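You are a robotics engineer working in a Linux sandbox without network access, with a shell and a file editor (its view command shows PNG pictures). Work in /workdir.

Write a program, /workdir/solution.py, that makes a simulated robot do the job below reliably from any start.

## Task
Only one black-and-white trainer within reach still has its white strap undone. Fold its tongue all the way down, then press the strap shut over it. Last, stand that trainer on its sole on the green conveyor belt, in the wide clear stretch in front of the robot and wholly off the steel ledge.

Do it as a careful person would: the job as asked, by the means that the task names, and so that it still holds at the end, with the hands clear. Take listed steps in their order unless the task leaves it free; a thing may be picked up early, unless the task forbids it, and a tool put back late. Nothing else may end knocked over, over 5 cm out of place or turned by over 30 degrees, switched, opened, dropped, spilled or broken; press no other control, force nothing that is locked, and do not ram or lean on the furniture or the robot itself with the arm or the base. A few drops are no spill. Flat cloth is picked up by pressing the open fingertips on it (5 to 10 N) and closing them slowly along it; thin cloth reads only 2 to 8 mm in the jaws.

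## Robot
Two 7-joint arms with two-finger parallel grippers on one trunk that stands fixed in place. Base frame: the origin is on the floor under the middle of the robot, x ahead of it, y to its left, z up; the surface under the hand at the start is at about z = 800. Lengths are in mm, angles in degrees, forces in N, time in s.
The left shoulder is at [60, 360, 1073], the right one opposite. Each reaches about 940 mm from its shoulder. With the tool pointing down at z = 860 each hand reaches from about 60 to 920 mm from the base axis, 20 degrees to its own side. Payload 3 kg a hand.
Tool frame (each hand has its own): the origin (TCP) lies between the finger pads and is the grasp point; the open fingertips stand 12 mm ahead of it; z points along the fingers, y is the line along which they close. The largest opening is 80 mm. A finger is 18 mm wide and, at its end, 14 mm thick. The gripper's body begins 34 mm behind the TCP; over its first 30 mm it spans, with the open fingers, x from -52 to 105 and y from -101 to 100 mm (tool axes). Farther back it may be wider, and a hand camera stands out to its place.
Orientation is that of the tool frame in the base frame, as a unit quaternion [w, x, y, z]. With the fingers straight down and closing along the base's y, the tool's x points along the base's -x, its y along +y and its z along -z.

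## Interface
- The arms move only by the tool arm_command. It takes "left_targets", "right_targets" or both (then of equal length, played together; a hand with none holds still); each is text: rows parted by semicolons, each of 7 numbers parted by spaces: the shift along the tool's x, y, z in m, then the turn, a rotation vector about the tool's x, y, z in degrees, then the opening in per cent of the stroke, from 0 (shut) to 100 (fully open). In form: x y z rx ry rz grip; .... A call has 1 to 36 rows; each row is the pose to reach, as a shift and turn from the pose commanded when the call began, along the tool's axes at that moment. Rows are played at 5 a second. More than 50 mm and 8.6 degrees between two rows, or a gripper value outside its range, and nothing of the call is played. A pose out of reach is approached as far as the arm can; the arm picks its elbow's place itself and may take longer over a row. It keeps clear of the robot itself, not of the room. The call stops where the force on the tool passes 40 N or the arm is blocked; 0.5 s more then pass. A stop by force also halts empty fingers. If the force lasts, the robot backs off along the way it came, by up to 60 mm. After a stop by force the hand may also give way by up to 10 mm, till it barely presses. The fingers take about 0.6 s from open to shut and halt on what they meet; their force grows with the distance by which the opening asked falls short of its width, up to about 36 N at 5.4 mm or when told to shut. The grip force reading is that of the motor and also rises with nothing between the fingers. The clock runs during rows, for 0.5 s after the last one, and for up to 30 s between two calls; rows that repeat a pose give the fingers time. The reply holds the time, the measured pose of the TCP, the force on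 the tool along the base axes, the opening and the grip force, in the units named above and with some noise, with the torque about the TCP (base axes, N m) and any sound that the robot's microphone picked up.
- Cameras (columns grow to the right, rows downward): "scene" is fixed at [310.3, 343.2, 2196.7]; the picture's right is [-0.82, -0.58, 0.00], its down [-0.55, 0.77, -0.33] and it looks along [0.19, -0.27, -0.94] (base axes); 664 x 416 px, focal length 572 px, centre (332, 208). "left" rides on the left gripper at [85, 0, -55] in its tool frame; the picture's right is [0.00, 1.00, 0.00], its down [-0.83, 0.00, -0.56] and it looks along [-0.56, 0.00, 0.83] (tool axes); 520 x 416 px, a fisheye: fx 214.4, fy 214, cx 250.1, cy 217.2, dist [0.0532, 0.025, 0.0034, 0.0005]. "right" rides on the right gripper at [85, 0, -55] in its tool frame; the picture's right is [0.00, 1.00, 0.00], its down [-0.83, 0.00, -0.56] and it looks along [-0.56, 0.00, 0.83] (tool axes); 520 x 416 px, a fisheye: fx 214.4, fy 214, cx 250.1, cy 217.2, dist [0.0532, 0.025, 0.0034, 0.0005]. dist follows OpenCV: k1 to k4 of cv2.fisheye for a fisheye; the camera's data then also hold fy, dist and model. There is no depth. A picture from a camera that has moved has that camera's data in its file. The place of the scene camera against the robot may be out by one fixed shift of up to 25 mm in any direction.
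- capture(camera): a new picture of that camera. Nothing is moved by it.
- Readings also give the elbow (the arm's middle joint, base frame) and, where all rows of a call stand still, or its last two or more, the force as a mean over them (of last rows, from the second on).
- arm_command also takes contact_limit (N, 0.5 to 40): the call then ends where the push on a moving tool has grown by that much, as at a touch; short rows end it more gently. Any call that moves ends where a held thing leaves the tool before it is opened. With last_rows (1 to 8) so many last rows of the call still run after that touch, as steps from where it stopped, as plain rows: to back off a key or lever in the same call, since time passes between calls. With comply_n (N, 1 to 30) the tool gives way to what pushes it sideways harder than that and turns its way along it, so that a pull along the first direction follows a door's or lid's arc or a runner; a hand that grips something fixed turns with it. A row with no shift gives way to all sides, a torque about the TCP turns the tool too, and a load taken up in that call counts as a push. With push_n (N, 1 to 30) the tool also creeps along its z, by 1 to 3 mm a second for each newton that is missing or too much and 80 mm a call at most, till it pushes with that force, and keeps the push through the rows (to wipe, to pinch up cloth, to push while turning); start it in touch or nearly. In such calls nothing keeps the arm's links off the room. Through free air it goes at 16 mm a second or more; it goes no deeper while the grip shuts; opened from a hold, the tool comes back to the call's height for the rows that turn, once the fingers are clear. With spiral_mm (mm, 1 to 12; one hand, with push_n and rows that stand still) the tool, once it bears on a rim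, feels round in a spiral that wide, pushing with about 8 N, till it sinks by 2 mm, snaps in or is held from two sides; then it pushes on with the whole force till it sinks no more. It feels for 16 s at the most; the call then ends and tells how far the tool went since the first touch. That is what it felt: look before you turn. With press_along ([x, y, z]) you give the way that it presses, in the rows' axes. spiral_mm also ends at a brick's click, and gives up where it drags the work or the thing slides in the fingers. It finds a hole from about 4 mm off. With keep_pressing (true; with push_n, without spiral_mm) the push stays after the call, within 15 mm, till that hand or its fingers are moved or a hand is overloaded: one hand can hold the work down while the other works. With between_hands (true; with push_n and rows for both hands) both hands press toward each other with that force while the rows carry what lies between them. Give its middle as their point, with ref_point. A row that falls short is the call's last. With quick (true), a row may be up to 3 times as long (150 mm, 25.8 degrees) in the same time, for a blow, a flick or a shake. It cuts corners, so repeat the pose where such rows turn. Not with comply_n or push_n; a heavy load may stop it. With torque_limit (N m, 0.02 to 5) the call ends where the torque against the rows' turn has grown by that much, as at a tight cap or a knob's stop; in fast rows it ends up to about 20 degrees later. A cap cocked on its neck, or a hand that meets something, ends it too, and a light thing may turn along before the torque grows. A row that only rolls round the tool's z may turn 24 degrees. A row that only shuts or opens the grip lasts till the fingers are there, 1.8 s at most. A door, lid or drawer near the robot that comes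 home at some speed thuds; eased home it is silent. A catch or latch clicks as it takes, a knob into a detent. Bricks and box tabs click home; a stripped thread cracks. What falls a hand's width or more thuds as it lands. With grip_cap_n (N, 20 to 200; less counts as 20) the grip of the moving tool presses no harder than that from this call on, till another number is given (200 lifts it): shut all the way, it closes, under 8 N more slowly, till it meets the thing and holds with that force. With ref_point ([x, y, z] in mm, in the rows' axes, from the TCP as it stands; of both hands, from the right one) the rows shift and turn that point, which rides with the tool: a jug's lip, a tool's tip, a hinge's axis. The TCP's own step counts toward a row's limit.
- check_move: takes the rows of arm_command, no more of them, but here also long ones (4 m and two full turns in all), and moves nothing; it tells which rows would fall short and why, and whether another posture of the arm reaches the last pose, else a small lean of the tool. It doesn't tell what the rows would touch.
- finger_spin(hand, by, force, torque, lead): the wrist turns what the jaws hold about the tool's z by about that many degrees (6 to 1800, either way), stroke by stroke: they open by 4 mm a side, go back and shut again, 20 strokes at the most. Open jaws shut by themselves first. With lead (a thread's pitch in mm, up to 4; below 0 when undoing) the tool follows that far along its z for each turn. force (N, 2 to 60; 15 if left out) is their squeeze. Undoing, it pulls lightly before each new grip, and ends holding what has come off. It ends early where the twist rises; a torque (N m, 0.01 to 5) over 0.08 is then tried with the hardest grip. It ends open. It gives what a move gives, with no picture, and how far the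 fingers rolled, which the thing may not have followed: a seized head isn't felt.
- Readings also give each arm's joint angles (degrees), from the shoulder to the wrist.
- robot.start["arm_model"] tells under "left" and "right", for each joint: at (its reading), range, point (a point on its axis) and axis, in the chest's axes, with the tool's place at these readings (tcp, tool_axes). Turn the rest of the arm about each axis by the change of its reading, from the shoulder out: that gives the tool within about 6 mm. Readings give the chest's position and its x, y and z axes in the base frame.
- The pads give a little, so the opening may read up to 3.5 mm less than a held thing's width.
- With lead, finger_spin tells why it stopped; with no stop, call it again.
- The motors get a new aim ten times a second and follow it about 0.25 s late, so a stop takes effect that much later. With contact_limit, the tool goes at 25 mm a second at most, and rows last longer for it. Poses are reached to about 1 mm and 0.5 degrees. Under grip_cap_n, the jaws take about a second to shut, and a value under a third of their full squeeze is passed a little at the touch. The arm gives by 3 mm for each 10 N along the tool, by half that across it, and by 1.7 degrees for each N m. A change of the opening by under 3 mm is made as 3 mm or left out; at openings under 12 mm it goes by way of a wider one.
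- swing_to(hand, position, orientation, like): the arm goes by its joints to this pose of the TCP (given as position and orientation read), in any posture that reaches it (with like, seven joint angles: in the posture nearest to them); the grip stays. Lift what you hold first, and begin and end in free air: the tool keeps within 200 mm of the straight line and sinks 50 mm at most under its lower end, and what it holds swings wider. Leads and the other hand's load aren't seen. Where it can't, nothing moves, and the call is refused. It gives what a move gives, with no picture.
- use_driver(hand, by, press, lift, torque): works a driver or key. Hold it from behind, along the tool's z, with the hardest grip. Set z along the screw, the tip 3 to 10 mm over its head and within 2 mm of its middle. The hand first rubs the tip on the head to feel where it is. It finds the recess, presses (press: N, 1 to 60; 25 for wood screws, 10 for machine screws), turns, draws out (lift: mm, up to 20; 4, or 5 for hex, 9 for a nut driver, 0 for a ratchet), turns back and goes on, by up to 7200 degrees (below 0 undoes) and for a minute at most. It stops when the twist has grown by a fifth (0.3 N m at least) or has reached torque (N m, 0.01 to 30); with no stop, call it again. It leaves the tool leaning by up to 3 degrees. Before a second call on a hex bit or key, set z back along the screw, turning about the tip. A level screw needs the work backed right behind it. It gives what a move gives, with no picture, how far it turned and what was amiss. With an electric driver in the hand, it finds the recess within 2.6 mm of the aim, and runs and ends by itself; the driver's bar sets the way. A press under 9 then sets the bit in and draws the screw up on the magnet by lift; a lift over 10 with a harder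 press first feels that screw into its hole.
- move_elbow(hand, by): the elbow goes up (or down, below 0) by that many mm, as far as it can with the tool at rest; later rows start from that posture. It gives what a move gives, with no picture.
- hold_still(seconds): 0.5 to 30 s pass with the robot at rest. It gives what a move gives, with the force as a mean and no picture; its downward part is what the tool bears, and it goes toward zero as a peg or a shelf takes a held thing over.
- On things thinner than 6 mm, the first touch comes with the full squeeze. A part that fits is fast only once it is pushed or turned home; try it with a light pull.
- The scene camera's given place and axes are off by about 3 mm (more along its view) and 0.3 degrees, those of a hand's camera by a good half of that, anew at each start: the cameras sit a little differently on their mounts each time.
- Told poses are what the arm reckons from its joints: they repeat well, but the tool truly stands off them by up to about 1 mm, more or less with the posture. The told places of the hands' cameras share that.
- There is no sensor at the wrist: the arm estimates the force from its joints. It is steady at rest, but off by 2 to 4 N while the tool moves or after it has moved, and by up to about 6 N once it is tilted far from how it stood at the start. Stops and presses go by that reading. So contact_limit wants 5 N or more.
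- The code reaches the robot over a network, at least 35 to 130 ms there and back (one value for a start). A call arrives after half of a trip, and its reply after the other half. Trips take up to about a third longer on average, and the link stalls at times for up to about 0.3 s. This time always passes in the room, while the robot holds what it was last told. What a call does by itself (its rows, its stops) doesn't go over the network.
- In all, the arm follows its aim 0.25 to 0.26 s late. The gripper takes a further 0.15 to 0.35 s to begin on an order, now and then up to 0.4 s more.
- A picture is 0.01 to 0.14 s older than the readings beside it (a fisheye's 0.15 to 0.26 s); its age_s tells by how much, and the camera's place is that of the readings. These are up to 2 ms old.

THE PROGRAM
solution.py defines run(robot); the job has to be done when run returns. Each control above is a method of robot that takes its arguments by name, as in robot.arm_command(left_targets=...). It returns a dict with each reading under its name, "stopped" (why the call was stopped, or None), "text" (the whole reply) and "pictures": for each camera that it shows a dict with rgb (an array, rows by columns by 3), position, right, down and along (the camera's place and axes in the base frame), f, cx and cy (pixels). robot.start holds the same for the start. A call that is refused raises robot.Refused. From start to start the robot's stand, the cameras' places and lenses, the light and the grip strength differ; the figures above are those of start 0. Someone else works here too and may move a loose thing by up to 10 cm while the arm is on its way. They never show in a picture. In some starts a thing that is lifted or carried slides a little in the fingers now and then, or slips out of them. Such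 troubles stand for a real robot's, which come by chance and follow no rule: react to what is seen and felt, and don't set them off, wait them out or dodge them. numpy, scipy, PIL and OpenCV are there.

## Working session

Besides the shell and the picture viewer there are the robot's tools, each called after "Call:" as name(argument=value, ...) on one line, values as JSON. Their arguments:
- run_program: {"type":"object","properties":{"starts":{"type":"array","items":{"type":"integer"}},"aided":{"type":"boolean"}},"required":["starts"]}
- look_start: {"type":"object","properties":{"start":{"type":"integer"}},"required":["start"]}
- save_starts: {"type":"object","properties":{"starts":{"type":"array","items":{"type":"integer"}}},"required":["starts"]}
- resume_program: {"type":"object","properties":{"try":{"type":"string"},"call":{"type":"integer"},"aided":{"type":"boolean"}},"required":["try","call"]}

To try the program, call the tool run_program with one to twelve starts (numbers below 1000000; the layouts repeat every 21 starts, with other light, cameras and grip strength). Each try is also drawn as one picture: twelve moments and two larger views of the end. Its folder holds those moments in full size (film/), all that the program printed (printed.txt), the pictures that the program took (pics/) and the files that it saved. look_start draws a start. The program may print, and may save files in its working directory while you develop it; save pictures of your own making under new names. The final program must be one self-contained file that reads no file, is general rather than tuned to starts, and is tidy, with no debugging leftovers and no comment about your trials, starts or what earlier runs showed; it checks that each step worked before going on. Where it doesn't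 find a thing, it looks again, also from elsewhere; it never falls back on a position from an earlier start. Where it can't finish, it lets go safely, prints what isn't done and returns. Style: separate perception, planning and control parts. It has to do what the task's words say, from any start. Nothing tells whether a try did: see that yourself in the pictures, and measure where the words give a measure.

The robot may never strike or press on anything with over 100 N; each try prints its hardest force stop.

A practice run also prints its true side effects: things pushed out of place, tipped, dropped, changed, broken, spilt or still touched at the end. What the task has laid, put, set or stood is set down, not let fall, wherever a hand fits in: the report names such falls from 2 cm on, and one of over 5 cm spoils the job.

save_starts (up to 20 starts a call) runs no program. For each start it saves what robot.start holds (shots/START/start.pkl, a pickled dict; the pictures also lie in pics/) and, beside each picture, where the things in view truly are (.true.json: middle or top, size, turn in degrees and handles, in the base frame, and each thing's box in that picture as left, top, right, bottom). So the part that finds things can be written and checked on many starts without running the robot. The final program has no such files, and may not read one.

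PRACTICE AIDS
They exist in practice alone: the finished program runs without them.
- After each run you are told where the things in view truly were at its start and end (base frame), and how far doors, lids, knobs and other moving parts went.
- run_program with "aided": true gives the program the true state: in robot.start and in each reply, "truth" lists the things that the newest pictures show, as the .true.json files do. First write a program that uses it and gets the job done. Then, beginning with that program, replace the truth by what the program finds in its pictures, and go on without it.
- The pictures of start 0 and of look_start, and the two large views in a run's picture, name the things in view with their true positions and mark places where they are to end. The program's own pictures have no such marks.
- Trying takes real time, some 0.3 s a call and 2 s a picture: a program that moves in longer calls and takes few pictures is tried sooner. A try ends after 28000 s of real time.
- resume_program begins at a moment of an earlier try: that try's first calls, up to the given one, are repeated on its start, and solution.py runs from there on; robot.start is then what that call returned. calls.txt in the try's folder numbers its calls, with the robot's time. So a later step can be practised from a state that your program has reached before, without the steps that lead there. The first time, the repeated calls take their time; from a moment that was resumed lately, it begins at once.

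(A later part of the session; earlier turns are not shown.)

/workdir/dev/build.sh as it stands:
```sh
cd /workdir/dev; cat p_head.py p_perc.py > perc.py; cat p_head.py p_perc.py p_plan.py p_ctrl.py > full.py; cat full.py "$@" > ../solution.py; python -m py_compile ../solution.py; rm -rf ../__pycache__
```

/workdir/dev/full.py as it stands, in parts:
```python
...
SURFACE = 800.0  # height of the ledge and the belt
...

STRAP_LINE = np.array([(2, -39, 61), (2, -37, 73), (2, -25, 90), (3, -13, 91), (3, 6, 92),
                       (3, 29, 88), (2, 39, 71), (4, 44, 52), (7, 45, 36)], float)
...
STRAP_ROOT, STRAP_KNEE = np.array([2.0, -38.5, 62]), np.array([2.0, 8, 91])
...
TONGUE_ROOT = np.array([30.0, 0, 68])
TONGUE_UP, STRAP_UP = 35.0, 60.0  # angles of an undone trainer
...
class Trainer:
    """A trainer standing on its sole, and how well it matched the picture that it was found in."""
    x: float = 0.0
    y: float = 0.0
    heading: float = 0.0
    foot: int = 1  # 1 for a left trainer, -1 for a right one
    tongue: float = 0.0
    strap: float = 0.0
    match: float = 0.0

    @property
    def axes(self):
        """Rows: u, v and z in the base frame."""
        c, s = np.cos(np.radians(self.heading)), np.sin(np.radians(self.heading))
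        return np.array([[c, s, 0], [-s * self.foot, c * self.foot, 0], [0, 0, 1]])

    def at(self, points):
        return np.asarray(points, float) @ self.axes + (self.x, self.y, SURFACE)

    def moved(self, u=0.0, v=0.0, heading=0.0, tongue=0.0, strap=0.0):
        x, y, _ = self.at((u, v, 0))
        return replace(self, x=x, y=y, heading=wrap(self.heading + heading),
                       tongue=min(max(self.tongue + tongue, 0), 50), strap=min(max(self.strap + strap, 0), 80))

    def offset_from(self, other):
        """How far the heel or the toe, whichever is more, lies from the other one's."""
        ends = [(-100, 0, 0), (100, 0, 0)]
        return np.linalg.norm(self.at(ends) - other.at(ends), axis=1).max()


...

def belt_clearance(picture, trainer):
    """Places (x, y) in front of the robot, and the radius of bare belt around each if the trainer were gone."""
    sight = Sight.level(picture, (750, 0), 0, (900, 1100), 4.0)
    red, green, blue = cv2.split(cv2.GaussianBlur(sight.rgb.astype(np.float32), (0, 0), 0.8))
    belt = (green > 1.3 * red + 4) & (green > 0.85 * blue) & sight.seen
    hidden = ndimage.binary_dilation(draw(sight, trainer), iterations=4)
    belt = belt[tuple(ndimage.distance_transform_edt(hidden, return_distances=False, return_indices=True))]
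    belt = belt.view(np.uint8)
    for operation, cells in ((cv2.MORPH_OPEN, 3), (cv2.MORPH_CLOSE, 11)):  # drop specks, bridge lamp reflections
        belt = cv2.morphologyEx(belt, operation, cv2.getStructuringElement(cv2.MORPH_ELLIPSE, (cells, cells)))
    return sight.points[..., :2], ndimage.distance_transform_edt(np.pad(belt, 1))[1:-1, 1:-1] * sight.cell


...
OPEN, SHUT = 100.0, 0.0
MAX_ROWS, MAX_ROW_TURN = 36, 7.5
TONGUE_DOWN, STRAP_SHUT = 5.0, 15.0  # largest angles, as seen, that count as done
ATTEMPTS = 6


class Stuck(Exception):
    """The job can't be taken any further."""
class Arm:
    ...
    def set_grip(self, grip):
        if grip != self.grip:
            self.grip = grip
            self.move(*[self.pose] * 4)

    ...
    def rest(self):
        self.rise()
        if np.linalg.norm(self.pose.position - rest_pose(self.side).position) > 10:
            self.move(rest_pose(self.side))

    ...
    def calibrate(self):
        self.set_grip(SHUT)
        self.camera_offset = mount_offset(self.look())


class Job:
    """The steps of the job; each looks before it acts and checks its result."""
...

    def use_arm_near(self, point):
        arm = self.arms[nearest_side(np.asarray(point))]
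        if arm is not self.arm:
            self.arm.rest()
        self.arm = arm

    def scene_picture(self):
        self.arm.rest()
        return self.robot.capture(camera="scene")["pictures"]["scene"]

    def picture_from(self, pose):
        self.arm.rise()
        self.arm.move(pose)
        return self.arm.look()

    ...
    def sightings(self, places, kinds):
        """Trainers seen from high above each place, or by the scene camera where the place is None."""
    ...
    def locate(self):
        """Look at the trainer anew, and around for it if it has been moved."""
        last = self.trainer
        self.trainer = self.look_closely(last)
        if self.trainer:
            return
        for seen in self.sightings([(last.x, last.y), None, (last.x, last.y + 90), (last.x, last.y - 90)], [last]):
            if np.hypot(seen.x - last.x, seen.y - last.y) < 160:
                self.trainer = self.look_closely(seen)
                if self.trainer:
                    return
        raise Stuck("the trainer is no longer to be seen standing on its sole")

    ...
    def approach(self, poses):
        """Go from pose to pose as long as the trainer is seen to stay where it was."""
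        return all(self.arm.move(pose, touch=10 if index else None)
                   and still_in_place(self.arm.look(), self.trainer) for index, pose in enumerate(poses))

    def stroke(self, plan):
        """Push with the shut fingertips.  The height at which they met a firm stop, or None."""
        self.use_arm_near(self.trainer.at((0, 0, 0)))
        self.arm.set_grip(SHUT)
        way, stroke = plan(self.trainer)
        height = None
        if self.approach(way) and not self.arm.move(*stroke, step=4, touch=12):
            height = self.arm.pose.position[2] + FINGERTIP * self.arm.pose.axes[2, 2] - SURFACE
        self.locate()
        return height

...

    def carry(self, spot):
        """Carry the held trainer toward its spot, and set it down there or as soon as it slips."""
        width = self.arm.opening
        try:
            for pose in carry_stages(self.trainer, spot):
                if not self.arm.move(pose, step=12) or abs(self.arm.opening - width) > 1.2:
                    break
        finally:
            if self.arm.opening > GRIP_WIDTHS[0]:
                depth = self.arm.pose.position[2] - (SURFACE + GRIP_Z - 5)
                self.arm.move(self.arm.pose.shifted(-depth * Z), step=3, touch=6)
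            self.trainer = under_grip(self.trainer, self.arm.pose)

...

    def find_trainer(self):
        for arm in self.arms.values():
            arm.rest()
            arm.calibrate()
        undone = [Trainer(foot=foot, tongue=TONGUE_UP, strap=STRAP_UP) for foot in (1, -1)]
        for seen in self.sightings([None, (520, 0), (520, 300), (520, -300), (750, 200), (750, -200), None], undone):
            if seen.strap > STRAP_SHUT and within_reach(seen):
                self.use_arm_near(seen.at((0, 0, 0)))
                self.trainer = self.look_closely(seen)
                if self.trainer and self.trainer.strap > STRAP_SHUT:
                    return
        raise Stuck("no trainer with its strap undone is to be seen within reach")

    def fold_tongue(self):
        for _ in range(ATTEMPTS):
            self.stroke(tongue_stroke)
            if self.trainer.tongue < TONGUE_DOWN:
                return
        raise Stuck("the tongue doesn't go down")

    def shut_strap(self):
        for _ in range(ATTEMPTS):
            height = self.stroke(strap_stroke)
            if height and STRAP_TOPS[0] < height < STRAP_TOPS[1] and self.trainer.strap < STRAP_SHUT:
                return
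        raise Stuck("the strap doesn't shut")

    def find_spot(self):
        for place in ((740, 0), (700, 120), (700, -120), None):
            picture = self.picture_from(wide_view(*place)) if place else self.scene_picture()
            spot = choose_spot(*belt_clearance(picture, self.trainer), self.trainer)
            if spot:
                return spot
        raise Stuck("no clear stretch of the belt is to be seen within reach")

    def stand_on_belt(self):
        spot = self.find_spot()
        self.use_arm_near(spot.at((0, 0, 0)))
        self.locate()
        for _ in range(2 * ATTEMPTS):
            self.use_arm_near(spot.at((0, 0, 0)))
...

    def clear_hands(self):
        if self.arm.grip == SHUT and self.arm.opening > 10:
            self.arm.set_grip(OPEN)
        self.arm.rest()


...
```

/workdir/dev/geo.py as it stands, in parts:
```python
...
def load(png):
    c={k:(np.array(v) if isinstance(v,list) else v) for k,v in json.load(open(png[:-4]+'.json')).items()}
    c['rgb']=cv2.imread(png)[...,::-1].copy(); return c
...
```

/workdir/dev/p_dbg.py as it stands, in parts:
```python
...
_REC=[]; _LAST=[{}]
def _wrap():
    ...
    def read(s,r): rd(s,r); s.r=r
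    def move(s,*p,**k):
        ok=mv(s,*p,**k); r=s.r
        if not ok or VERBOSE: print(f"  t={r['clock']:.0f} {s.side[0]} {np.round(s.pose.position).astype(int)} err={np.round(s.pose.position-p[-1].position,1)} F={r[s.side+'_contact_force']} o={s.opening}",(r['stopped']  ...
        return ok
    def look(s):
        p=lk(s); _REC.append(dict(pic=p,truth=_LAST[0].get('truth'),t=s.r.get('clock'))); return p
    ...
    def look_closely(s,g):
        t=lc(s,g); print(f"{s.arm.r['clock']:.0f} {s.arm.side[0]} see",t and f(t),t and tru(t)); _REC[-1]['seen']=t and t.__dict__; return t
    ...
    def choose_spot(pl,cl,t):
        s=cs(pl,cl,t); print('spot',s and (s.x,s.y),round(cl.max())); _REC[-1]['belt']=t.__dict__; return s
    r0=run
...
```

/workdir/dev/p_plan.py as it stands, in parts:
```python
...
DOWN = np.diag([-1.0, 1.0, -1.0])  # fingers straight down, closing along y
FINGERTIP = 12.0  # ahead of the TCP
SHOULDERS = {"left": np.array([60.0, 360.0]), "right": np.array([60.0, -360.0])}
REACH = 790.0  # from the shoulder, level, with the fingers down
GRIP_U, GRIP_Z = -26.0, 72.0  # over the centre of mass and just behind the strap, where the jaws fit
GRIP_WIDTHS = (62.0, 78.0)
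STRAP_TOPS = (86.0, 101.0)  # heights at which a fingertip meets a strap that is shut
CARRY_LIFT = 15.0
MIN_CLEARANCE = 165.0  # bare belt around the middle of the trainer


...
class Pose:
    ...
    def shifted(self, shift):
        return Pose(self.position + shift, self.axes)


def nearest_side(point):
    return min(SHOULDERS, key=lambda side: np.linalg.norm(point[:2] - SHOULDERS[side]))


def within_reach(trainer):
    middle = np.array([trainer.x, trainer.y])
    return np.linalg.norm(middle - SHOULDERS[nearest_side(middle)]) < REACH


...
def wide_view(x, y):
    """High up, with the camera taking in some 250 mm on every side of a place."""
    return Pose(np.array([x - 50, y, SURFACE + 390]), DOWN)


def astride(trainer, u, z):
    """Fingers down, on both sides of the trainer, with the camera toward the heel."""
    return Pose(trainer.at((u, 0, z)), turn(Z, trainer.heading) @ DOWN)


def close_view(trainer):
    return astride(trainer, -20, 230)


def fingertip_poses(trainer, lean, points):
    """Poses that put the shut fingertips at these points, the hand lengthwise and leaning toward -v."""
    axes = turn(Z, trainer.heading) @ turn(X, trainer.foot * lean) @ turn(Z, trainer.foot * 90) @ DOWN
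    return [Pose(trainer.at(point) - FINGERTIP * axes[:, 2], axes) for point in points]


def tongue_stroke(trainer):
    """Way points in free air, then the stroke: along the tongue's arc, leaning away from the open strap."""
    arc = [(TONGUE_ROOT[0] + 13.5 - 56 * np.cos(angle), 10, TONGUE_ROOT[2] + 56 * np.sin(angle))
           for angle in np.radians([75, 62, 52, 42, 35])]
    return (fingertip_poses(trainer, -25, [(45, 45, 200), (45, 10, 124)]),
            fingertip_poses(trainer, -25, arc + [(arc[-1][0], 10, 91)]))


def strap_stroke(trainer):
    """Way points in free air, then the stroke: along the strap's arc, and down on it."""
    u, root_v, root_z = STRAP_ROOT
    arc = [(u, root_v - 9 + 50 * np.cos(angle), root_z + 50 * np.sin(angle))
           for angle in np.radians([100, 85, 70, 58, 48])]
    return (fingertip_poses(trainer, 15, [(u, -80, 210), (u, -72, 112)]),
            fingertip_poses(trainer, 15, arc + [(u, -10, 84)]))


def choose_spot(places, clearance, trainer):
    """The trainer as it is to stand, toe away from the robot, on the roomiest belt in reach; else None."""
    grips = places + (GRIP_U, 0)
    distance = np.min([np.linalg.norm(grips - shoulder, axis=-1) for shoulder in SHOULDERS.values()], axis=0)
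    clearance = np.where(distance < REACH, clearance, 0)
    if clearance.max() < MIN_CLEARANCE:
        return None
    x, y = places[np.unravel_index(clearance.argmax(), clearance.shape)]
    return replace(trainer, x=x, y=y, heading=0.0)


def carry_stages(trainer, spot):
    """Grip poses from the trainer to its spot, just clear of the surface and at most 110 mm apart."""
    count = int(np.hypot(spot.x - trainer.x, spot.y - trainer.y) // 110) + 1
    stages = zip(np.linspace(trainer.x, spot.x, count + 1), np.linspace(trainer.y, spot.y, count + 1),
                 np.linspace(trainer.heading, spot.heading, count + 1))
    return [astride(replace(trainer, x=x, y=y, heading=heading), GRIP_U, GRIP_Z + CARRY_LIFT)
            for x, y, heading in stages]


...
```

```bash
cd /workdir/dev; python - <<'E'
import re
def sub(fn, old, new):
    s=open(fn).read(); assert s.count(old)==1,(fn,old,s.count(old)); open(fn,'w').write(s.replace(old,new))

# perception: margin round the outline
sub('p_perc.py','''def belt_clearance(picture, trainer):
    """Places (x, y) in front of the robot, and the radius of bare belt around each if the trainer were gone."""''',
'''def belt_margins(picture, trainer):
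    """Places (x, y) in front of the robot, and how much bare belt the trainer would have all round at each."""''')
sub('p_perc.py','''    return sight.points[..., :2], ndimage.distance_transform_edt(np.pad(belt, 1))[1:-1, 1:-1] * sight.cell
''','''    clearance = ndimage.distance_transform_edt(np.pad(belt, 1))[1:-1, 1:-1] * sight.cell
    spine = int((LENGTH - WIDTH) / sight.cell) + 1
    return sight.points[..., :2], ndimage.minimum_filter1d(clearance, spine, axis=1) - WIDTH / 2
''')
sub('p_perc.py','''STRAP_LINE = np''','''LENGTH, WIDTH = 238.0, 86.0
STRAP_LINE = np''')

# planning
sub('p_plan.py','''REACH = 790.0  # from the shoulder, level, with the fingers down
''','''SHOULDER_HEIGHT = 1073.0
ARM_LENGTH = 700.0  # from the shoulder to the wrist, with the elbow still well bent
WRIST_BACK, WRIST_UP = 88.0, 210.0  # from the TCP, with the fingers down
''')
sub('p_plan.py','''STRAP_TOPS = (86.0, 101.0)  # heights at which a fingertip meets a strap that is shut
CARRY_LIFT = 15.0
MIN_CLEARANCE = 165.0  # bare belt around the middle of the trainer
''','''CARRY_LIFT = 15.0
CLOSE_HEIGHT, WIDE_HEIGHT = 230.0, 390.0  # of the TCP over the surface, for pictures
''')
sub('p_plan.py','''def within_reach(trainer):
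    middle = np.array([trainer.x, trainer.y])
    return np.linalg.norm(middle - SHOULDERS[nearest_side(middle)]) < REACH
''','''def reach(height):
    """How far out from its shoulder a hand gets, with the fingers down at this height over the surface."""
    return WRIST_BACK + np.sqrt(ARM_LENGTH ** 2 - (SURFACE + height + WRIST_UP - SHOULDER_HEIGHT) ** 2)


def within_reach(places):
    """Whether a hand can work at each of these places (x, y) and look at it from above."""
    distances = [np.linalg.norm(places - shoulder, axis=-1) for shoulder in SHOULDERS.values()]
    return np.min(distances, axis=0) < reach(CLOSE_HEIGHT)


def drawn_in(pose, side):
    """The pose, brought toward the shoulder if the arm would otherwise have to stretch straight."""
    outward = np.append(pose.position[:2] - SHOULDERS[side], 0)
    return pose.shifted(outward * min(reach(pose.position[2] - SURFACE) / np.linalg.norm(outward) - 1, 0))
''')
sub('p_plan.py','''SURFACE + 390]), DOWN)''','''SURFACE + WIDE_HEIGHT]), DOWN)''')
sub('p_plan.py','''astride(trainer, -20, 230)''','''astride(trainer, -20, CLOSE_HEIGHT)''')
sub('p_plan.py','''    arc = [(TONGUE_ROOT[0] + 13.5 - 56 * np.cos(angle), 10, TONGUE_ROOT[2] + 56 * np.sin(angle))
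           for angle in np.radians([75, 62, 52, 42, 35])]
    return (fingertip_poses(trainer, -25, [(45, 45, 200), (45, 10, 124)]),
            fingertip_poses(trainer, -25, arc + [(arc[-1][0], 10, 91)]))
''','''    root_u, _, root_z = TONGUE_ROOT
    arc = [(root_u + 12 - 56 * np.cos(angle), 9, root_z + 56 * np.sin(angle))
           for angle in np.radians([75, 62, 52, 42, 35])]
    return (fingertip_poses(trainer, -25, [(45, 45, 200), (45, 10, 124)]),
            fingertip_poses(trainer, -25, arc + [(arc[-1][0], 9, 84)]))
''')
sub('p_plan.py','''    u, root_v, root_z = STRAP_ROOT
    arc = [(u, root_v - 9 + 50 * np.cos(angle), root_z + 50 * np.sin(angle))
           for angle in np.radians([100, 85, 70, 58, 48])]
''','''    u, v, z = STRAP_ROOT + (2, -9, 0)
    arc = [(u, v + 50 * np.cos(angle), z + 50 * np.sin(angle)) for angle in np.radians([100, 85, 70, 58, 48])]
''')
s=open('p_plan.py').read()
a=s.index('def choose_spot'); b=s.index('def carry_stages')
s=s[:a]+'''def choose_spot(places, margins, trainer):
    """The largest margin of belt in reach, and the trainer as it is to stand there, toe away from the robot."""
    margins = np.where(within_reach(places + (GRIP_U, 0)), margins, 0)
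    x, y = places[np.unravel_index(margins.argmax(), margins.shape)]
    return margins.max(), replace(trainer, x=x, y=y, heading=0.0)


'''+s[b:]
open('p_plan.py','w').write(s)

# control
sub('p_ctrl.py','''TONGUE_DOWN, STRAP_SHUT = 5.0, 15.0  # largest angles, as seen, that count as done
ATTEMPTS = 6
''','''STRAP_UNDONE = 20.0  # a strap seen above this angle is undone
FLAT, NEARLY_FLAT = 3.5, 9.0  # seen angles: a flap above the first is pressed again, above the second it has failed
STRAP_TOPS = (85.0, 97.0)  # heights at which a fingertip meets a strap that is shut
AMPLE_MARGIN, LEAST_MARGIN = 100.0, 65.0  # of bare belt around the trainer
NUDGES = (0.0, 2.5, 5.0)  # how far each further stroke is shifted along the trainer
ATTEMPTS = 8
''')
sub('p_ctrl.py','''        self.arm.move(pose)
        return self.arm.look()''','''        self.arm.move(drawn_in(pose, self.arm.side))
        return self.arm.look()''')
s=open('p_ctrl.py').read()
a=s.index('    def stroke(self'); b=s.index('    def carry(self')
s=s[:a]+'''    def stroke(self, plan, nudge):
        """Push with the shut fingertips till they meet a firm stop or the stroke ends.  Their height there."""
        for _ in range(ATTEMPTS):
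            self.use_arm_near(self.trainer.place)
            self.arm.set_grip(SHUT)
            way, stroke = plan(self.trainer.moved(u=nudge))
            arrived = self.approach(way)
            if arrived:
                self.arm.move(*stroke, step=4, touch=12)
            height = self.arm.pose.position[2] + FINGERTIP * self.arm.pose.axes[2, 2] - SURFACE
            self.locate()
            if arrived:
                return height
        raise Stuck("the fingers can't get at the trainer")

    def grasp(self):
        """Take the trainer by its sides.  True if the jaws have it."""
        grip = astride(self.trainer, GRIP_U, GRIP_Z)

        def descend():
            self.arm.move(grip, step=5, touch=8)
            return self.arm.pose.position[2] - grip.position[2]

        self.arm.set_grip(OPEN)
        if not self.approach([astride(self.trainer, GRIP_U, 140)]):
            return False
        missing = descend()
        if 4 < missing < 14:  # one finger has met the trainer's flank: shutting the jaws centres it
            self.arm.set_grip(SHUT)
            self.arm.set_grip(OPEN)
            missing = descend()
        if missing > 4:
            return False
        self.arm.set_grip(SHUT)
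        return GRIP_WIDTHS[0] < self.arm.opening < GRIP_WIDTHS[1]

'''+s[b:]
a=s.index('    def find_trainer(self'); b=s.index('    def clear_hands(self')
s=s[:a]+'''    def find_trainer(self):
        for arm in self.arms.values():
            arm.rest()
            arm.calibrate()
        undone = [Trainer(foot=foot, tongue=TONGUE_UP, strap=STRAP_UP) for foot in (1, -1)]
        for seen in self.sightings([None, (520, 0), (520, 300), (520, -300), (750, 200), (750, -200), None], undone):
            if seen.strap > STRAP_UNDONE and within_reach(seen.place):
                self.use_arm_near(seen.place)
                self.trainer = self.look_closely(seen)
                if self.trainer and self.trainer.strap > STRAP_UNDONE:
                    return
        raise Stuck("no trainer with its strap undone is to be seen within reach")

    def fold_tongue(self):
        for nudge in NUDGES:
            self.stroke(tongue_stroke, -nudge)
            if self.trainer.tongue < FLAT:
                return
        if self.trainer.tongue > NEARLY_FLAT:
            raise Stuck("the tongue doesn't go down")

    def shut_strap(self):
        for nudge in NUDGES:
            height = self.stroke(strap_stroke, nudge)
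            if STRAP_TOPS[0] < height < STRAP_TOPS[1] and self.trainer.strap < FLAT:
                return
        if self.trainer.strap > NEARLY_FLAT:
            raise Stuck("the strap doesn't shut")

    def find_spot(self):
        spots = []
        for place in ((720, 0), (700, 150), (700, -150), None):
            picture = self.picture_from(wide_view(*place)) if place else self.scene_picture()
            spots.append(choose_spot(*belt_margins(picture, self.trainer), self.trainer))
            if spots[-1][0] > AMPLE_MARGIN:
                break
        margin, spot = max(spots, key=lambda choice: choice[0])
        if margin < LEAST_MARGIN:
            raise Stuck("no clear stretch of the belt is to be seen within reach")
        return spot

    def stand_on_belt(self):
        spot = self.find_spot()
        self.use_arm_near(spot.place)
        self.locate()
        for _ in range(ATTEMPTS):
            self.use_arm_near(spot.place)
            if self.grasp():
                self.carry(spot)
            self.arm.set_grip(OPEN)
            self.locate()
            if self.trainer.offset_from(spot) < 20:
                return
        raise Stuck("the trainer can't be carried to the belt")

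    def check_fastening(self):
        if max(self.trainer.tongue, self.trainer.strap) > NEARLY_FLAT:
            raise Stuck("the tongue or the strap has come up again")

'''+s[b:]
s=s.replace("arm = self.arms[nearest_side(np.asarray(point))]","arm = self.arms[nearest_side(place)]").replace("def use_arm_near(self, point)","def use_arm_near(self, place)")
s=s.replace("self.sightings([(last.x, last.y), None, (last.x, last.y + 90), (last.x, last.y - 90)], [last])","self.sightings([last.place, None, last.place + (0, 90), last.place - (0, 90)], [last])")
s=s.replace("np.hypot(seen.x - last.x, seen.y - last.y) < 160","np.linalg.norm(seen.place - last.place) < 160")
open('p_ctrl.py','w').write(s)
sub('p_plan.py','''def nearest_side(point):
    return min(SHOULDERS, key=lambda side: np.linalg.norm(point[:2] - SHOULDERS[side]))''','''def nearest_side(place):
    return min(SHOULDERS, key=lambda side: np.linalg.norm(place - SHOULDERS[side]))''')
sub('p_plan.py','''int(np.hypot(spot.x - trainer.x, spot.y - trainer.y) // 110) + 1''','''int(np.linalg.norm(spot.place - trainer.place) // 110) + 1''')
sub('p_perc.py','''    @property
    def axes(self):''','''    @property
    def place(self):
        return np.array([self.x, self.y])

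    @property
    def axes(self):''')
sub('p_dbg.py','''s=cs(pl,cl,t); print('spot',s and (s.x,s.y),round(cl.max())); _REC[-1]['belt']=t.__dict__; return s''','''m,s=cs(pl,cl,t); print('spot',s.place,round(m)); _REC[-1]['belt']=t.__dict__; return m,s''')
E
sh build.sh p_dbg.py; cat t_belt.py; cat > t_belt2.py <<'E'
import glob,pickle,numpy as np
from full import *
for f in sorted(glob.glob('../runs/01[45]*/rec.pkl')):
    for r in pickle.load(open(f,'rb')):
        if 'belt' in r:
            t=Trainer(**r['belt']); m,s=choose_spot(*belt_margins(r['pic'],t),t); print(f,round(m),s.place, np.round(r['pic']['position']))
for n in range(0,40):
    st=pickle.load(open(f'../shots/{n}/start.pkl','rb')); y={0:42,3:42,1:92,4:92,6:92}.get(n%21,-8)
    t=Trainer(502,y,-25,1,35,60); m,s=choose_spot(*belt_margins(st['pictures']['scene'],t),t); print(n,y,round(m),s.place)
E
python t_belt2.py
```

```text
import numpy as np, pickle, json, time, cv2
from data import runs
from perc import *
from mont import mont
def belt(sight):
    r,g,b=cv2.GaussianBlur(sight.rgb.astype(np.float32),(0,0),0.8).transpose(2,0,1)
    green=(g>1.3*r+4)&(g>0.85*b)&sight.seen
    k=lambda d:cv2.getStructuringElement(cv2.MORPH_ELLIPSE,(int(d/sight.cell)|1,)*2)
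    green=cv2.morphologyEx(green.view(np.uint8),cv2.MORPH_OPEN,k(15))
    return cv2.morphologyEx(green,cv2.MORPH_CLOSE,k(45))>0
pics=[pickle.load(open(f'../shots/{n}/start.pkl','rb'))['pictures']['scene'] for n in range(9,40)]
pics=[r['pic'] for r in runs() if r['tag']=='scene2']+pics
ims=[]
for pic in pics:
    sg=Sight.level(pic,(750,0),0,(900,1100),4.); m=belt(sg)
    d=ndimage.distance_transform_edt(np.pad(m,1))[1:-1,1:-1]*4; k=np.unravel_index(d.argmax(),d.shape)
    im=sg.rgb[...,::-1].copy(); e=m^ndimage.binary_erosion(m); im[e]=(0,0,255); cv2.circle(im,(int(k[1]),int(k[0])),int(d[k]/4),(0,255,255)); ims.append(im)
    print(np.round(sg.points[k][:2]),round(d[k]),end='; ')
mont(ims,8,'../tmp/a.png')
../runs/014_start2/rec.pkl 129 [802.  96.] [ 5.97e+02 -1.00e+00  1.27e+03]
../runs/015_start10/rec.pkl 130 [802.  84.] [ 606.    2. 1246.]
../runs/015_start11/rec.pkl 129 [802.  96.] [6.060e+02 1.000e+00 1.247e+03]
../runs/015_start12/rec.pkl 129 [802.  96.] [ 604.   -2. 1247.]
../runs/015_start13/rec.pkl 129 [806.  96.] [ 605.   -2. 1245.]
../runs/015_start14/rec.pkl 129 [802.  96.] [ 6.040e+02 -1.000e+00  1.246e+03]
../runs/015_start15/rec.pkl 133 [802.  96.] [ 605.   -0. 1246.]
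../runs/015_start16/rec.pkl 125 [802.  96.] [6.050e+02 1.000e+00 1.245e+03]
../runs/015_start9/rec.pkl 133 [802.  96.] [6.060e+02 1.000e+00 1.246e+03]
0 42 83 [782. -36.]
1 92 137 [810. 196.]
2 -8 117 [794.  68.]
3 42 137 [806. 136.]
4 92 137 [814. 196.]
5 -8 129 [806. 108.]
6 92 137 [806. 192.]
7 -8 85 [802. -84.]
8 -8 129 [806. 100.]
9 -8 117 [786. -48.]
10 -8 133 [802.  96.]
11 -8 137 [806. 100.]
12 -8 85 [798. -88.]
13 -8 133 [802.  96.]
14 -8 127 [802.  84.]
15 -8 105 [770. -72.]
16 -8 57 [ 810. -112.]
17 -8 97 [790. -56.]
18 -8 137 [806.  96.]
19 -8 125 [794. 104.]
20 -8 73 [ 806. -104.]
21 42 137 [810. 148.]
22 92 133 [830. 200.]
23 -8 131 [806.  96.]
24 42 97 [774. 184.]
25 92 137 [810. 188.]
26 -8 133 [802.  96.]
27 92 137 [810. 192.]
28 -8 133 [806. 100.]
29 -8 125 [806. 100.]
30 -8 133 [802.  92.]
31 -8 105 [794. -64.]
32 -8 93 [774. -76.]
33 -8 89 [770. -76.]
34 -8 129 [798.  84.]
35 -8 97 [798. -76.]
36 -8 130 [802.  84.]
37 -8 129 [802.  88.]
38 -8 109 [790.  56.]
39 -8 101 [790. -56.]
```

Call:
run_program(starts=[21,22,17], aided=true)

```text
start 21: the program ran to its end; ended at 87 s after 44 calls; force stops 0; side effects: none; picture: runs/017_start21/film.png
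truly, at the start (base frame, mm): shoe tongue middle [510.0, 39.0, 898.0], turned to 35.0 degrees (shut 0.0, open 75.0); hook-and-loop strap middle [484.0, -2.0, 891.0], turned to 60.0 degrees (shut 0.0, open 88.0); medium black-and-white left trainer middle [502.0, 42.0, 853.0], turned -115.0 degrees; conveyor belt top [850.0, 80.0, 800.0], turned -90.0 degrees; medium shoe form middle [478.0, 260.0, 855.0], turned -67.0 degrees; outer side of the collar middle [662.0, 326.0, 874.0], turned to -0.0 degrees (shut 0.0, open 28.0); large shoe form middle [457.0, 409.0, 883.0], turned -86.0 degrees; medium shoe form middle [478.0, 260.0, 848.0], turned -67.0 degrees; large shoe form middle [457.0, 409.0, 875.0], turned -86.0 degrees; medium shoe form middle [478.0, 260.0, 841.0], turned -67.0 degrees; inner side of the collar middle [657.0, 384.0, 874.0], turned to -0.0 degrees (shut 0.0, open 28.0); large shoe form middle [457.0, 409.0, 867.0], turned -86.0 degrees; shoe tongue middle [691.0, 357.0, 882.0], turned to -0.0 degrees (shut 0.0, open 75.0); medium shoe form middle [478.0, 260.0, 834.0], turned -67.0 degrees; small shoe form middle [459.0, 325.0, 838.0], turned -84.0 degrees; hook-and-loop strap middle [697.0, 376.0, 887.0], turned to -0.0 degrees (shut 0.0, open 88.0)
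truly, at the end (base frame, mm): shoe tongue middle [799.0, 124.0, 880.0], turned to 0.2 degrees (shut 0.0, open 75.0); hook-and-loop strap middle [807.0, 107.0, 885.0], turned to -0.0 degrees (shut 0.0, open 88.0); medium black-and-white left trainer middle [804.0, 124.0, 853.0], turned -89.0 degrees; conveyor belt top [850.0, 80.0, 800.0], turned -90.0 degrees; medium shoe form middle [460.0, 475.0, 891.0], turned -89.0 degrees; medium shoe form middle [461.0, 475.0, 884.0], turned -89.0 degrees; large shoe form middle [450.0, 585.0, 898.0], turned -74.0 degrees; medium shoe form middle [461.0, 475.0, 876.0], turned -89.0 degrees; large shoe form middle [457.0, 409.0, 883.0], turned -86.0 degrees; large shoe form middle [450.0, 585.0, 890.0], turned -74.0 degrees; medium shoe form middle [461.0, 475.0, 869.0], turned -89.0 degrees; large shoe form middle [457.0, 409.0, 875.0], turned -86.0 degrees; large shoe form middle [450.0, 585.0, 883.0], turned -74.0 degrees; large shoe form middle [481.0, -397.0, 883.0], turned -94.0 degrees; large shoe form middle [457.0, 409.0, 867.0], turned -86.0 degrees; large shoe form middle [450.0, 585.0, 875.0], turned -74.0 degrees
truly, parts that move: shoe tongue turns from 0 (shut) to 75 (open) degrees: 35 at the start, 35 to 35 on the way, 35 at the end; hook-and-loop strap turns from 0 (shut) to 88 (open) degrees: 60 at the start, 60 to 60 on the way, 60 at the end; outer side of the collar turns from 0 (shut) to 28 (open) degrees: -0 at the start, -0 to -0 on the way, -0 at the end; inner side of the collar turns from 0 (shut) to 28 (open) degrees: -0 at the start, -0 to -0 on the way, -0 at the end; shoe tongue turns from 0 (shut) to 75 (open) degrees: -0 at the start, -0 to -0 on the way, -0 at the end; hook-and-loop strap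 turns from 0 (shut) to 88 (open) degrees: -0 at the start, -0 to -0 on the way, -0 at the end; shoe tongue turns from 0 (shut) to 75 (open) degrees: 35 at the start, -0 to 35 on the way, 0.2 at the end; hook-and-loop strap turns from 0 (shut) to 88 (open) degrees: 60 at the start, -0 to 60 on the way, -0 at the end
15 l see (502.2,41.7,-25.0) t28 s60 m0.91 err [ 0.3 -0.2] -0.0 [35.0, 60.0, 48.0]
  t=28 l [507  56 901] err=[2.1 0.1 6.3] F=[1.9, -1.2, 3.7] o=0.0 stopped in row 23 (left hand): the force on the to
34 l see (501.1,41.6,-25.0) t0 s59 m0.90 err [ 1.6 -0.8] -0.0 [0.6, 60.0, 48.0]
  t=48 l [498  26 904] err=[-1.  -2.5  8.9] F=[0.4, -1.5, 4.6] o=0.0 stopped in row 23 (left hand): the force on the to
53 l see (501.4,41.2,-25.2) t0 s0 m0.92 err [ 2.1 -1. ] -0.2 [0.5, -0.0, -0.0]
spot [806. 124.] 131
58 l see (501.2,41.3,-25.2) t0 s0 m0.92 err [ 1.8 -1. ] -0.2 [0.5, -0.0, -0.0]
  t=78 l [780 124 872] err=[ 0.  -0.9  4.5] F=[1.1, -1.8, -0.6] o=72.6 stopped in row 8 (left hand): the force on the too
83 l see (804.5,123.1,0.8) t0 s0 m0.91 err [ 0.5 -0.9] -0.2 [0.2, -0.0, -0.0]
Done: the trainer stands fastened on the belt.

start 22: the program ran to its end; ended at 87 s after 44 calls; force stops 0; side effects: none; picture: runs/017_start22/film.png
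truly, at the start (base frame, mm): shoe tongue middle [510.0, 89.0, 898.0], turned to 35.0 degrees (shut 0.0, open 75.0); hook-and-loop strap middle [484.0, 48.0, 891.0], turned to 60.0 degrees (shut 0.0, open 88.0); medium black-and-white left trainer middle [502.0, 92.0, 853.0], turned -115.0 degrees; conveyor belt top [850.0, 130.0, 800.0], turned -90.0 degrees; hook-and-loop strap middle [729.0, -138.0, 885.0], turned to -0.0 degrees (shut 0.0, open 88.0); shoe tongue middle [721.0, -156.0, 880.0], turned to -0.0 degrees (shut 0.0, open 75.0); large shoe form middle [457.0, 458.0, 883.0], turned -86.0 degrees; inner side of the collar middle [691.0, -128.0, 872.0], turned to -0.0 degrees (shut 0.0, open 28.0); outer side of the collar middle [692.0, -185.0, 872.0], turned to -0.0 degrees (shut 0.0, open 28.0); large shoe form middle [457.0, 458.0, 875.0], turned -86.0 degrees; outer side of the collar middle [662.0, 376.0, 874.0], turned to -0.0 degrees (shut 0.0, open 28.0); large shoe form middle [457.0, 458.0, 867.0], turned -86.0 degrees; strap end middle [729.0, -188.0, 871.0], turned to -0.0 degrees (shut 0.0, open 70.0); inner side of the collar middle [657.0, 434.0, 874.0], turned to -0.0 degrees (shut 0.0, open 28.0); medium shoe form middle [461.0, 525.0, 891.0], turned -89.0 degrees; medium shoe form middle [478.0, 310.0, 855.0], turned -67.0 degrees
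truly, at the end (base frame, mm): shoe tongue middle [800.0, 125.0, 880.0], turned to 0.4 degrees (shut 0.0, open 75.0); hook-and-loop strap middle [808.0, 107.0, 885.0], turned to -0.0 degrees (shut 0.0, open 88.0); medium black-and-white left trainer middle [805.0, 124.0, 853.0], turned -89.0 degrees; conveyor belt top [850.0, 130.0, 800.0], turned -90.0 degrees; medium shoe form middle [461.0, 525.0, 891.0], turned -89.0 degrees; large shoe form middle [457.0, 458.0, 883.0], turned -86.0 degrees; medium shoe form middle [461.0, 525.0, 884.0], turned -89.0 degrees; large shoe form middle [457.0, 458.0, 875.0], turned -86.0 degrees; medium shoe form middle [461.0, 525.0, 876.0], turned -89.0 degrees; large shoe form middle [457.0, 458.0, 867.0], turned -86.0 degrees; medium shoe form middle [461.0, 525.0, 869.0], turned -89.0 degrees; large shoe form middle [457.0, 458.0, 860.0], turned -86.0 degrees; medium shoe form middle [461.0, 525.0, 862.0], turned -89.0 degrees; large shoe form middle [450.0, 635.0, 898.0], turned -74.0 degrees; large shoe form middle [457.0, 458.0, 852.0], turned -86.0 degrees; large shoe form middle [450.0, 635.0, 890.0], turned -74.0 degrees
truly, parts that move: shoe tongue turns from 0 (shut) to 75 (open) degrees: 35 at the start, 35 to 35 on the way, 35 at the end; hook-and-loop strap turns from 0 (shut) to 88 (open) degrees: 60 at the start, 60 to 60 on the way, 60 at the end; hook-and-loop strap turns from 0 (shut) to 88 (open) degrees: -0 at the start, -0 to -0 on the way, -0 at the end; shoe tongue turns from 0 (shut) to 75 (open) degrees: -0 at the start, -0 to -0 on the way, -0 at the end; inner side of the collar turns from 0 (shut) to 28 (open) degrees: -0 at the start, -0 to -0 on the way, -0 at the end; outer side of the collar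 turns from 0 (shut) to 28 (open) degrees: -0 at the start, -0 to -0 on the way, -0 at the end; outer side of the collar turns from 0 (shut) to 28 (open) degrees: -0 at the start, -0 to -0 on the way, -0 at the end; strap end turns from 0 (shut) to 70 (open) degrees: -0 at the start, -0 to 48 on the way, -0 at the end
15 l see (502.4,92.8,-25.4) t31 s60 m0.92 err [-0.   0.9] -0.4 [35.0, 60.0, 48.0]
34 l see (499.8,94.3,-25.4) t0 s60 m0.91 err [0.6 0.6] -0.4 [0.8, 60.0, 48.0]
  t=48 l [497  78 905] err=[-0.6 -2.4  9.3] F=[-2.7, 0.9, 4.3] o=0.0 stopped in row 23 (left hand): the force on the to
53 l see (500.4,94.6,-25.0) t0 s0 m0.93 err [1.1 1.1] -0.0 [0.7, -0.0, -0.0]
spot [806. 124.] 133
58 l see (500.4,94.6,-25.4) t0 s0 m0.93 err [1.1 1.1] -0.4 [0.7, -0.0, -0.0]
  t=78 l [780 124 872] err=[0.3 0.8 4.8] F=[-1.8, 0.5, -0.4] o=72.3 stopped in row 8 (left hand): the force on the too
83 l see (806.0,124.9,0.2) t0 s0 m0.93 err [1.  0.9] -0.8 [0.4, -0.0, -0.0]
Done: the trainer stands fastened on the belt.

start 17: the program ran to its end; ended at 92 s after 45 calls; force stops 0; side effects: none; picture: runs/017_start17/film.png
truly, at the start (base frame, mm): shoe tongue middle [510.0, -11.0, 898.0], turned to 35.0 degrees (shut 0.0, open 75.0); hook-and-loop strap middle [484.0, -52.0, 891.0], turned to 60.0 degrees (shut 0.0, open 88.0); medium black-and-white left trainer middle [502.0, -8.0, 853.0], turned -115.0 degrees; conveyor belt top [850.0, 30.0, 800.0], turned -90.0 degrees; inner side of the collar middle [691.0, -228.0, 872.0], turned to -0.0 degrees (shut 0.0, open 28.0); outer side of the collar middle [692.0, -285.0, 872.0], turned to -0.0 degrees (shut 0.0, open 28.0); small shoe form middle [446.0, -276.0, 845.0], turned -84.0 degrees;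 shoe tongue middle [721.0, -256.0, 880.0], turned to -0.0 degrees (shut 0.0, open 75.0); medium shoe form middle [472.0, -353.0, 849.0], turned -89.0 degrees; small shoe form middle [446.0, -276.0, 838.0], turned -84.0 degrees; hook-and-loop strap middle [729.0, -238.0, 885.0], turned to -0.0 degrees (shut 0.0, open 88.0); inner side of the collar middle [672.0, -375.0, 874.0], turned to -0.0 degrees (shut 0.0, open 28.0); medium shoe form middle [472.0, -353.0, 841.0], turned -89.0 degrees; strap end middle [492.0, -35.0, 946.0], turned to 48.0 degrees (shut 0.0, open 70.0); small shoe form middle [446.0, -276.0, 831.0], turned -84.0 degrees; small shoe form middle [446.0, -276.0, 825.0], turned -84.0 degrees
truly, at the end (base frame, mm): shoe tongue middle [802.0, 96.0, 880.0], turned to -0.0 degrees (shut 0.0, open 75.0); hook-and-loop strap middle [810.0, 78.0, 885.0], turned to -0.0 degrees (shut 0.0, open 88.0); medium black-and-white left trainer middle [807.0, 95.0, 853.0], turned -90.0 degrees; conveyor belt top [850.0, 30.0, 800.0], turned -90.0 degrees; medium shoe form middle [461.0, 425.0, 891.0], turned -89.0 degrees; medium shoe form middle [461.0, 425.0, 884.0], turned -89.0 degrees; large shoe form middle [481.0, -447.0, 883.0], turned -94.0 degrees; medium shoe form middle [461.0, 425.0, 876.0], turned -89.0 degrees; large shoe form middle [481.0, -447.0, 875.0], turned -94.0 degrees; medium shoe form middle [461.0, 425.0, 869.0], turned -89.0 degrees; large shoe form middle [481.0, -447.0, 867.0], turned -94.0 degrees; large shoe form middle [457.0, 358.0, 883.0], turned -86.0 degrees; large shoe form middle [481.0, -447.0, 860.0], turned -94.0 degrees; large shoe form middle [457.0, 358.0, 875.0], turned -86.0 degrees; large shoe form middle [481.0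, -447.0, 852.0], turned -94.0 degrees; large shoe form middle [457.0, 358.0, 867.0], turned -86.0 degrees
truly, parts that move: shoe tongue turns from 0 (shut) to 75 (open) degrees: 35 at the start, 35 to 35 on the way, 35 at the end; hook-and-loop strap turns from 0 (shut) to 88 (open) degrees: 60 at the start, 60 to 60 on the way, 60 at the end; inner side of the collar turns from 0 (shut) to 28 (open) degrees: -0 at the start, -0 to -0 on the way, -0 at the end; outer side of the collar turns from 0 (shut) to 28 (open) degrees: -0 at the start, -0 to -0 on the way, -0 at the end; shoe tongue turns from 0 (shut) to 75 (open) degrees: -0 at the start, -0 to -0 on the way, -0 at the end; hook-and-loop strap turns from 0 (shut) to 88 (open) degrees: -0 at the start, -0 to -0 on the way, -0 at the end; inner side of the collar turns from 0 (shut) to 28 (open) degrees: -0 at the start, -0 to -0 on the way, -0 at the end; strap end turns from 0 (shut) to 70 (open) degrees: 48 at the start, -0 to 48 on the way, -0 at the end
16 r see (501.9,-8.3,-26.1) t30 s59 m0.90 err [ 0.  -0.3] -1.1 [35.0, 60.0, 48.0]
  t=29 r [506   6 901] err=[1.6 0.1 6.1] F=[1.7, 0.4, 2.4] o=0.0 stopped in row 23 (right hand): the force on the t
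34 r see (500.9,-7.5,-25.4) t0 s59 m0.90 err [0.6 0.8] -0.4 [-0.0, 60.0, 48.0]
  t=48 r [499 -23 905] err=[ 0.3 -1.9  9.3] F=[-0.2, -1.7, 2.5] o=0.0 stopped in row 23 (right hand): the force on the t
54 r see (501.1,-7.0,-25.4) t0 s0 m0.93 err [0.1 0. ] -0.4 [-0.0, -0.0, -0.0]
spot [806.  96.] 129
63 l see (500.6,-5.7,-25.5) t0 s0 m0.94 err [-0.9  1. ] -0.5 [-0.0, -0.0, -0.0]
  t=84 l [780  96 872] err=[ 0.1 -0.2  5. ] F=[0.0, 0.8, -0.7] o=72.1 stopped in row 8 (left hand): the force on the too
88 l see (806.5,96.1,0.1) t0 s0 m0.93 err [-0.4  1.1] 0.1 [-0.0, -0.0, -0.0]
Done: the trainer stands fastened on the belt.
```

View /workdir/runs/017_start22/film.png

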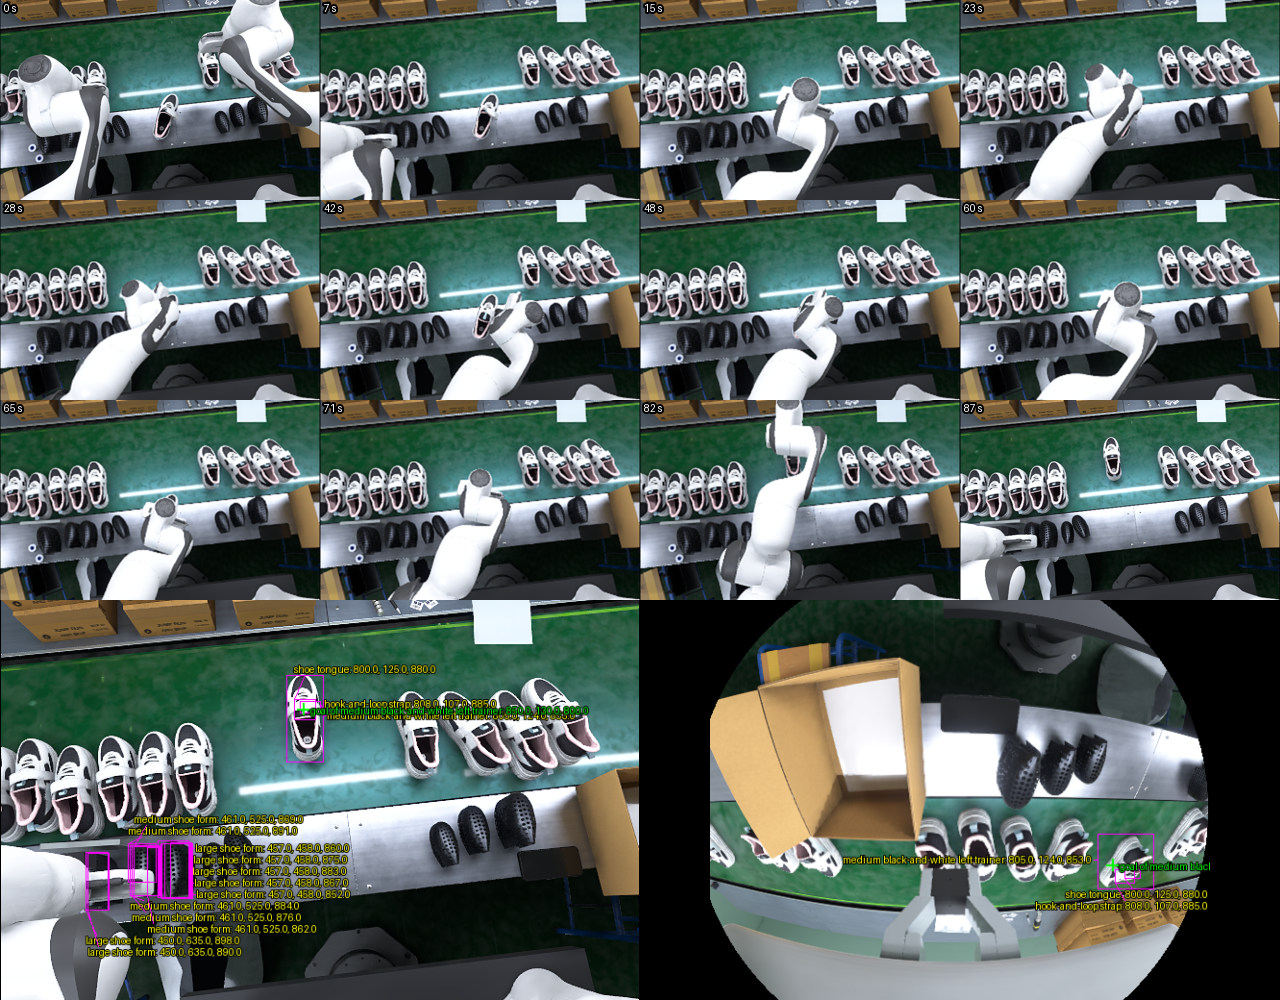

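```bash
cd /workdir/dev; cat > p_fake.py <<'E'

# ---- pretend that the trainer was moved after the last look
def _fake():
    ap=Job.approach; st={'n':0,'skip':False}
    def approach(s,poses):
        return ap(s,poses)
    def wrapstep(name):
        f=getattr(Job,name)
        def g(s,*a):
            if name not in st:
                st[name]=1
                rng=st.setdefault('rng',np.random.default_rng(int(s.robot.start['left_position'][0]*10)))
                r=rng.choice([15,35,70,100,100]); a_=rng.uniform(0,6.28); h=rng.uniform(-25,25)*r/100
                print('FAKE',name,round(r*np.cos(a_)),round(r*np.sin(a_)),round(h))
                s.trainer=s.trainer.moved(r*np.cos(a_),r*np.sin(a_),h)
            return f(s,*a)
        setattr(Job,name,g)
    for n in ('fold_tongue','shut_strap','grasp'): wrapstep(n)
_fake()
E
sh build.sh p_dbg.py p_fake.py
```

```text
(no output)
```

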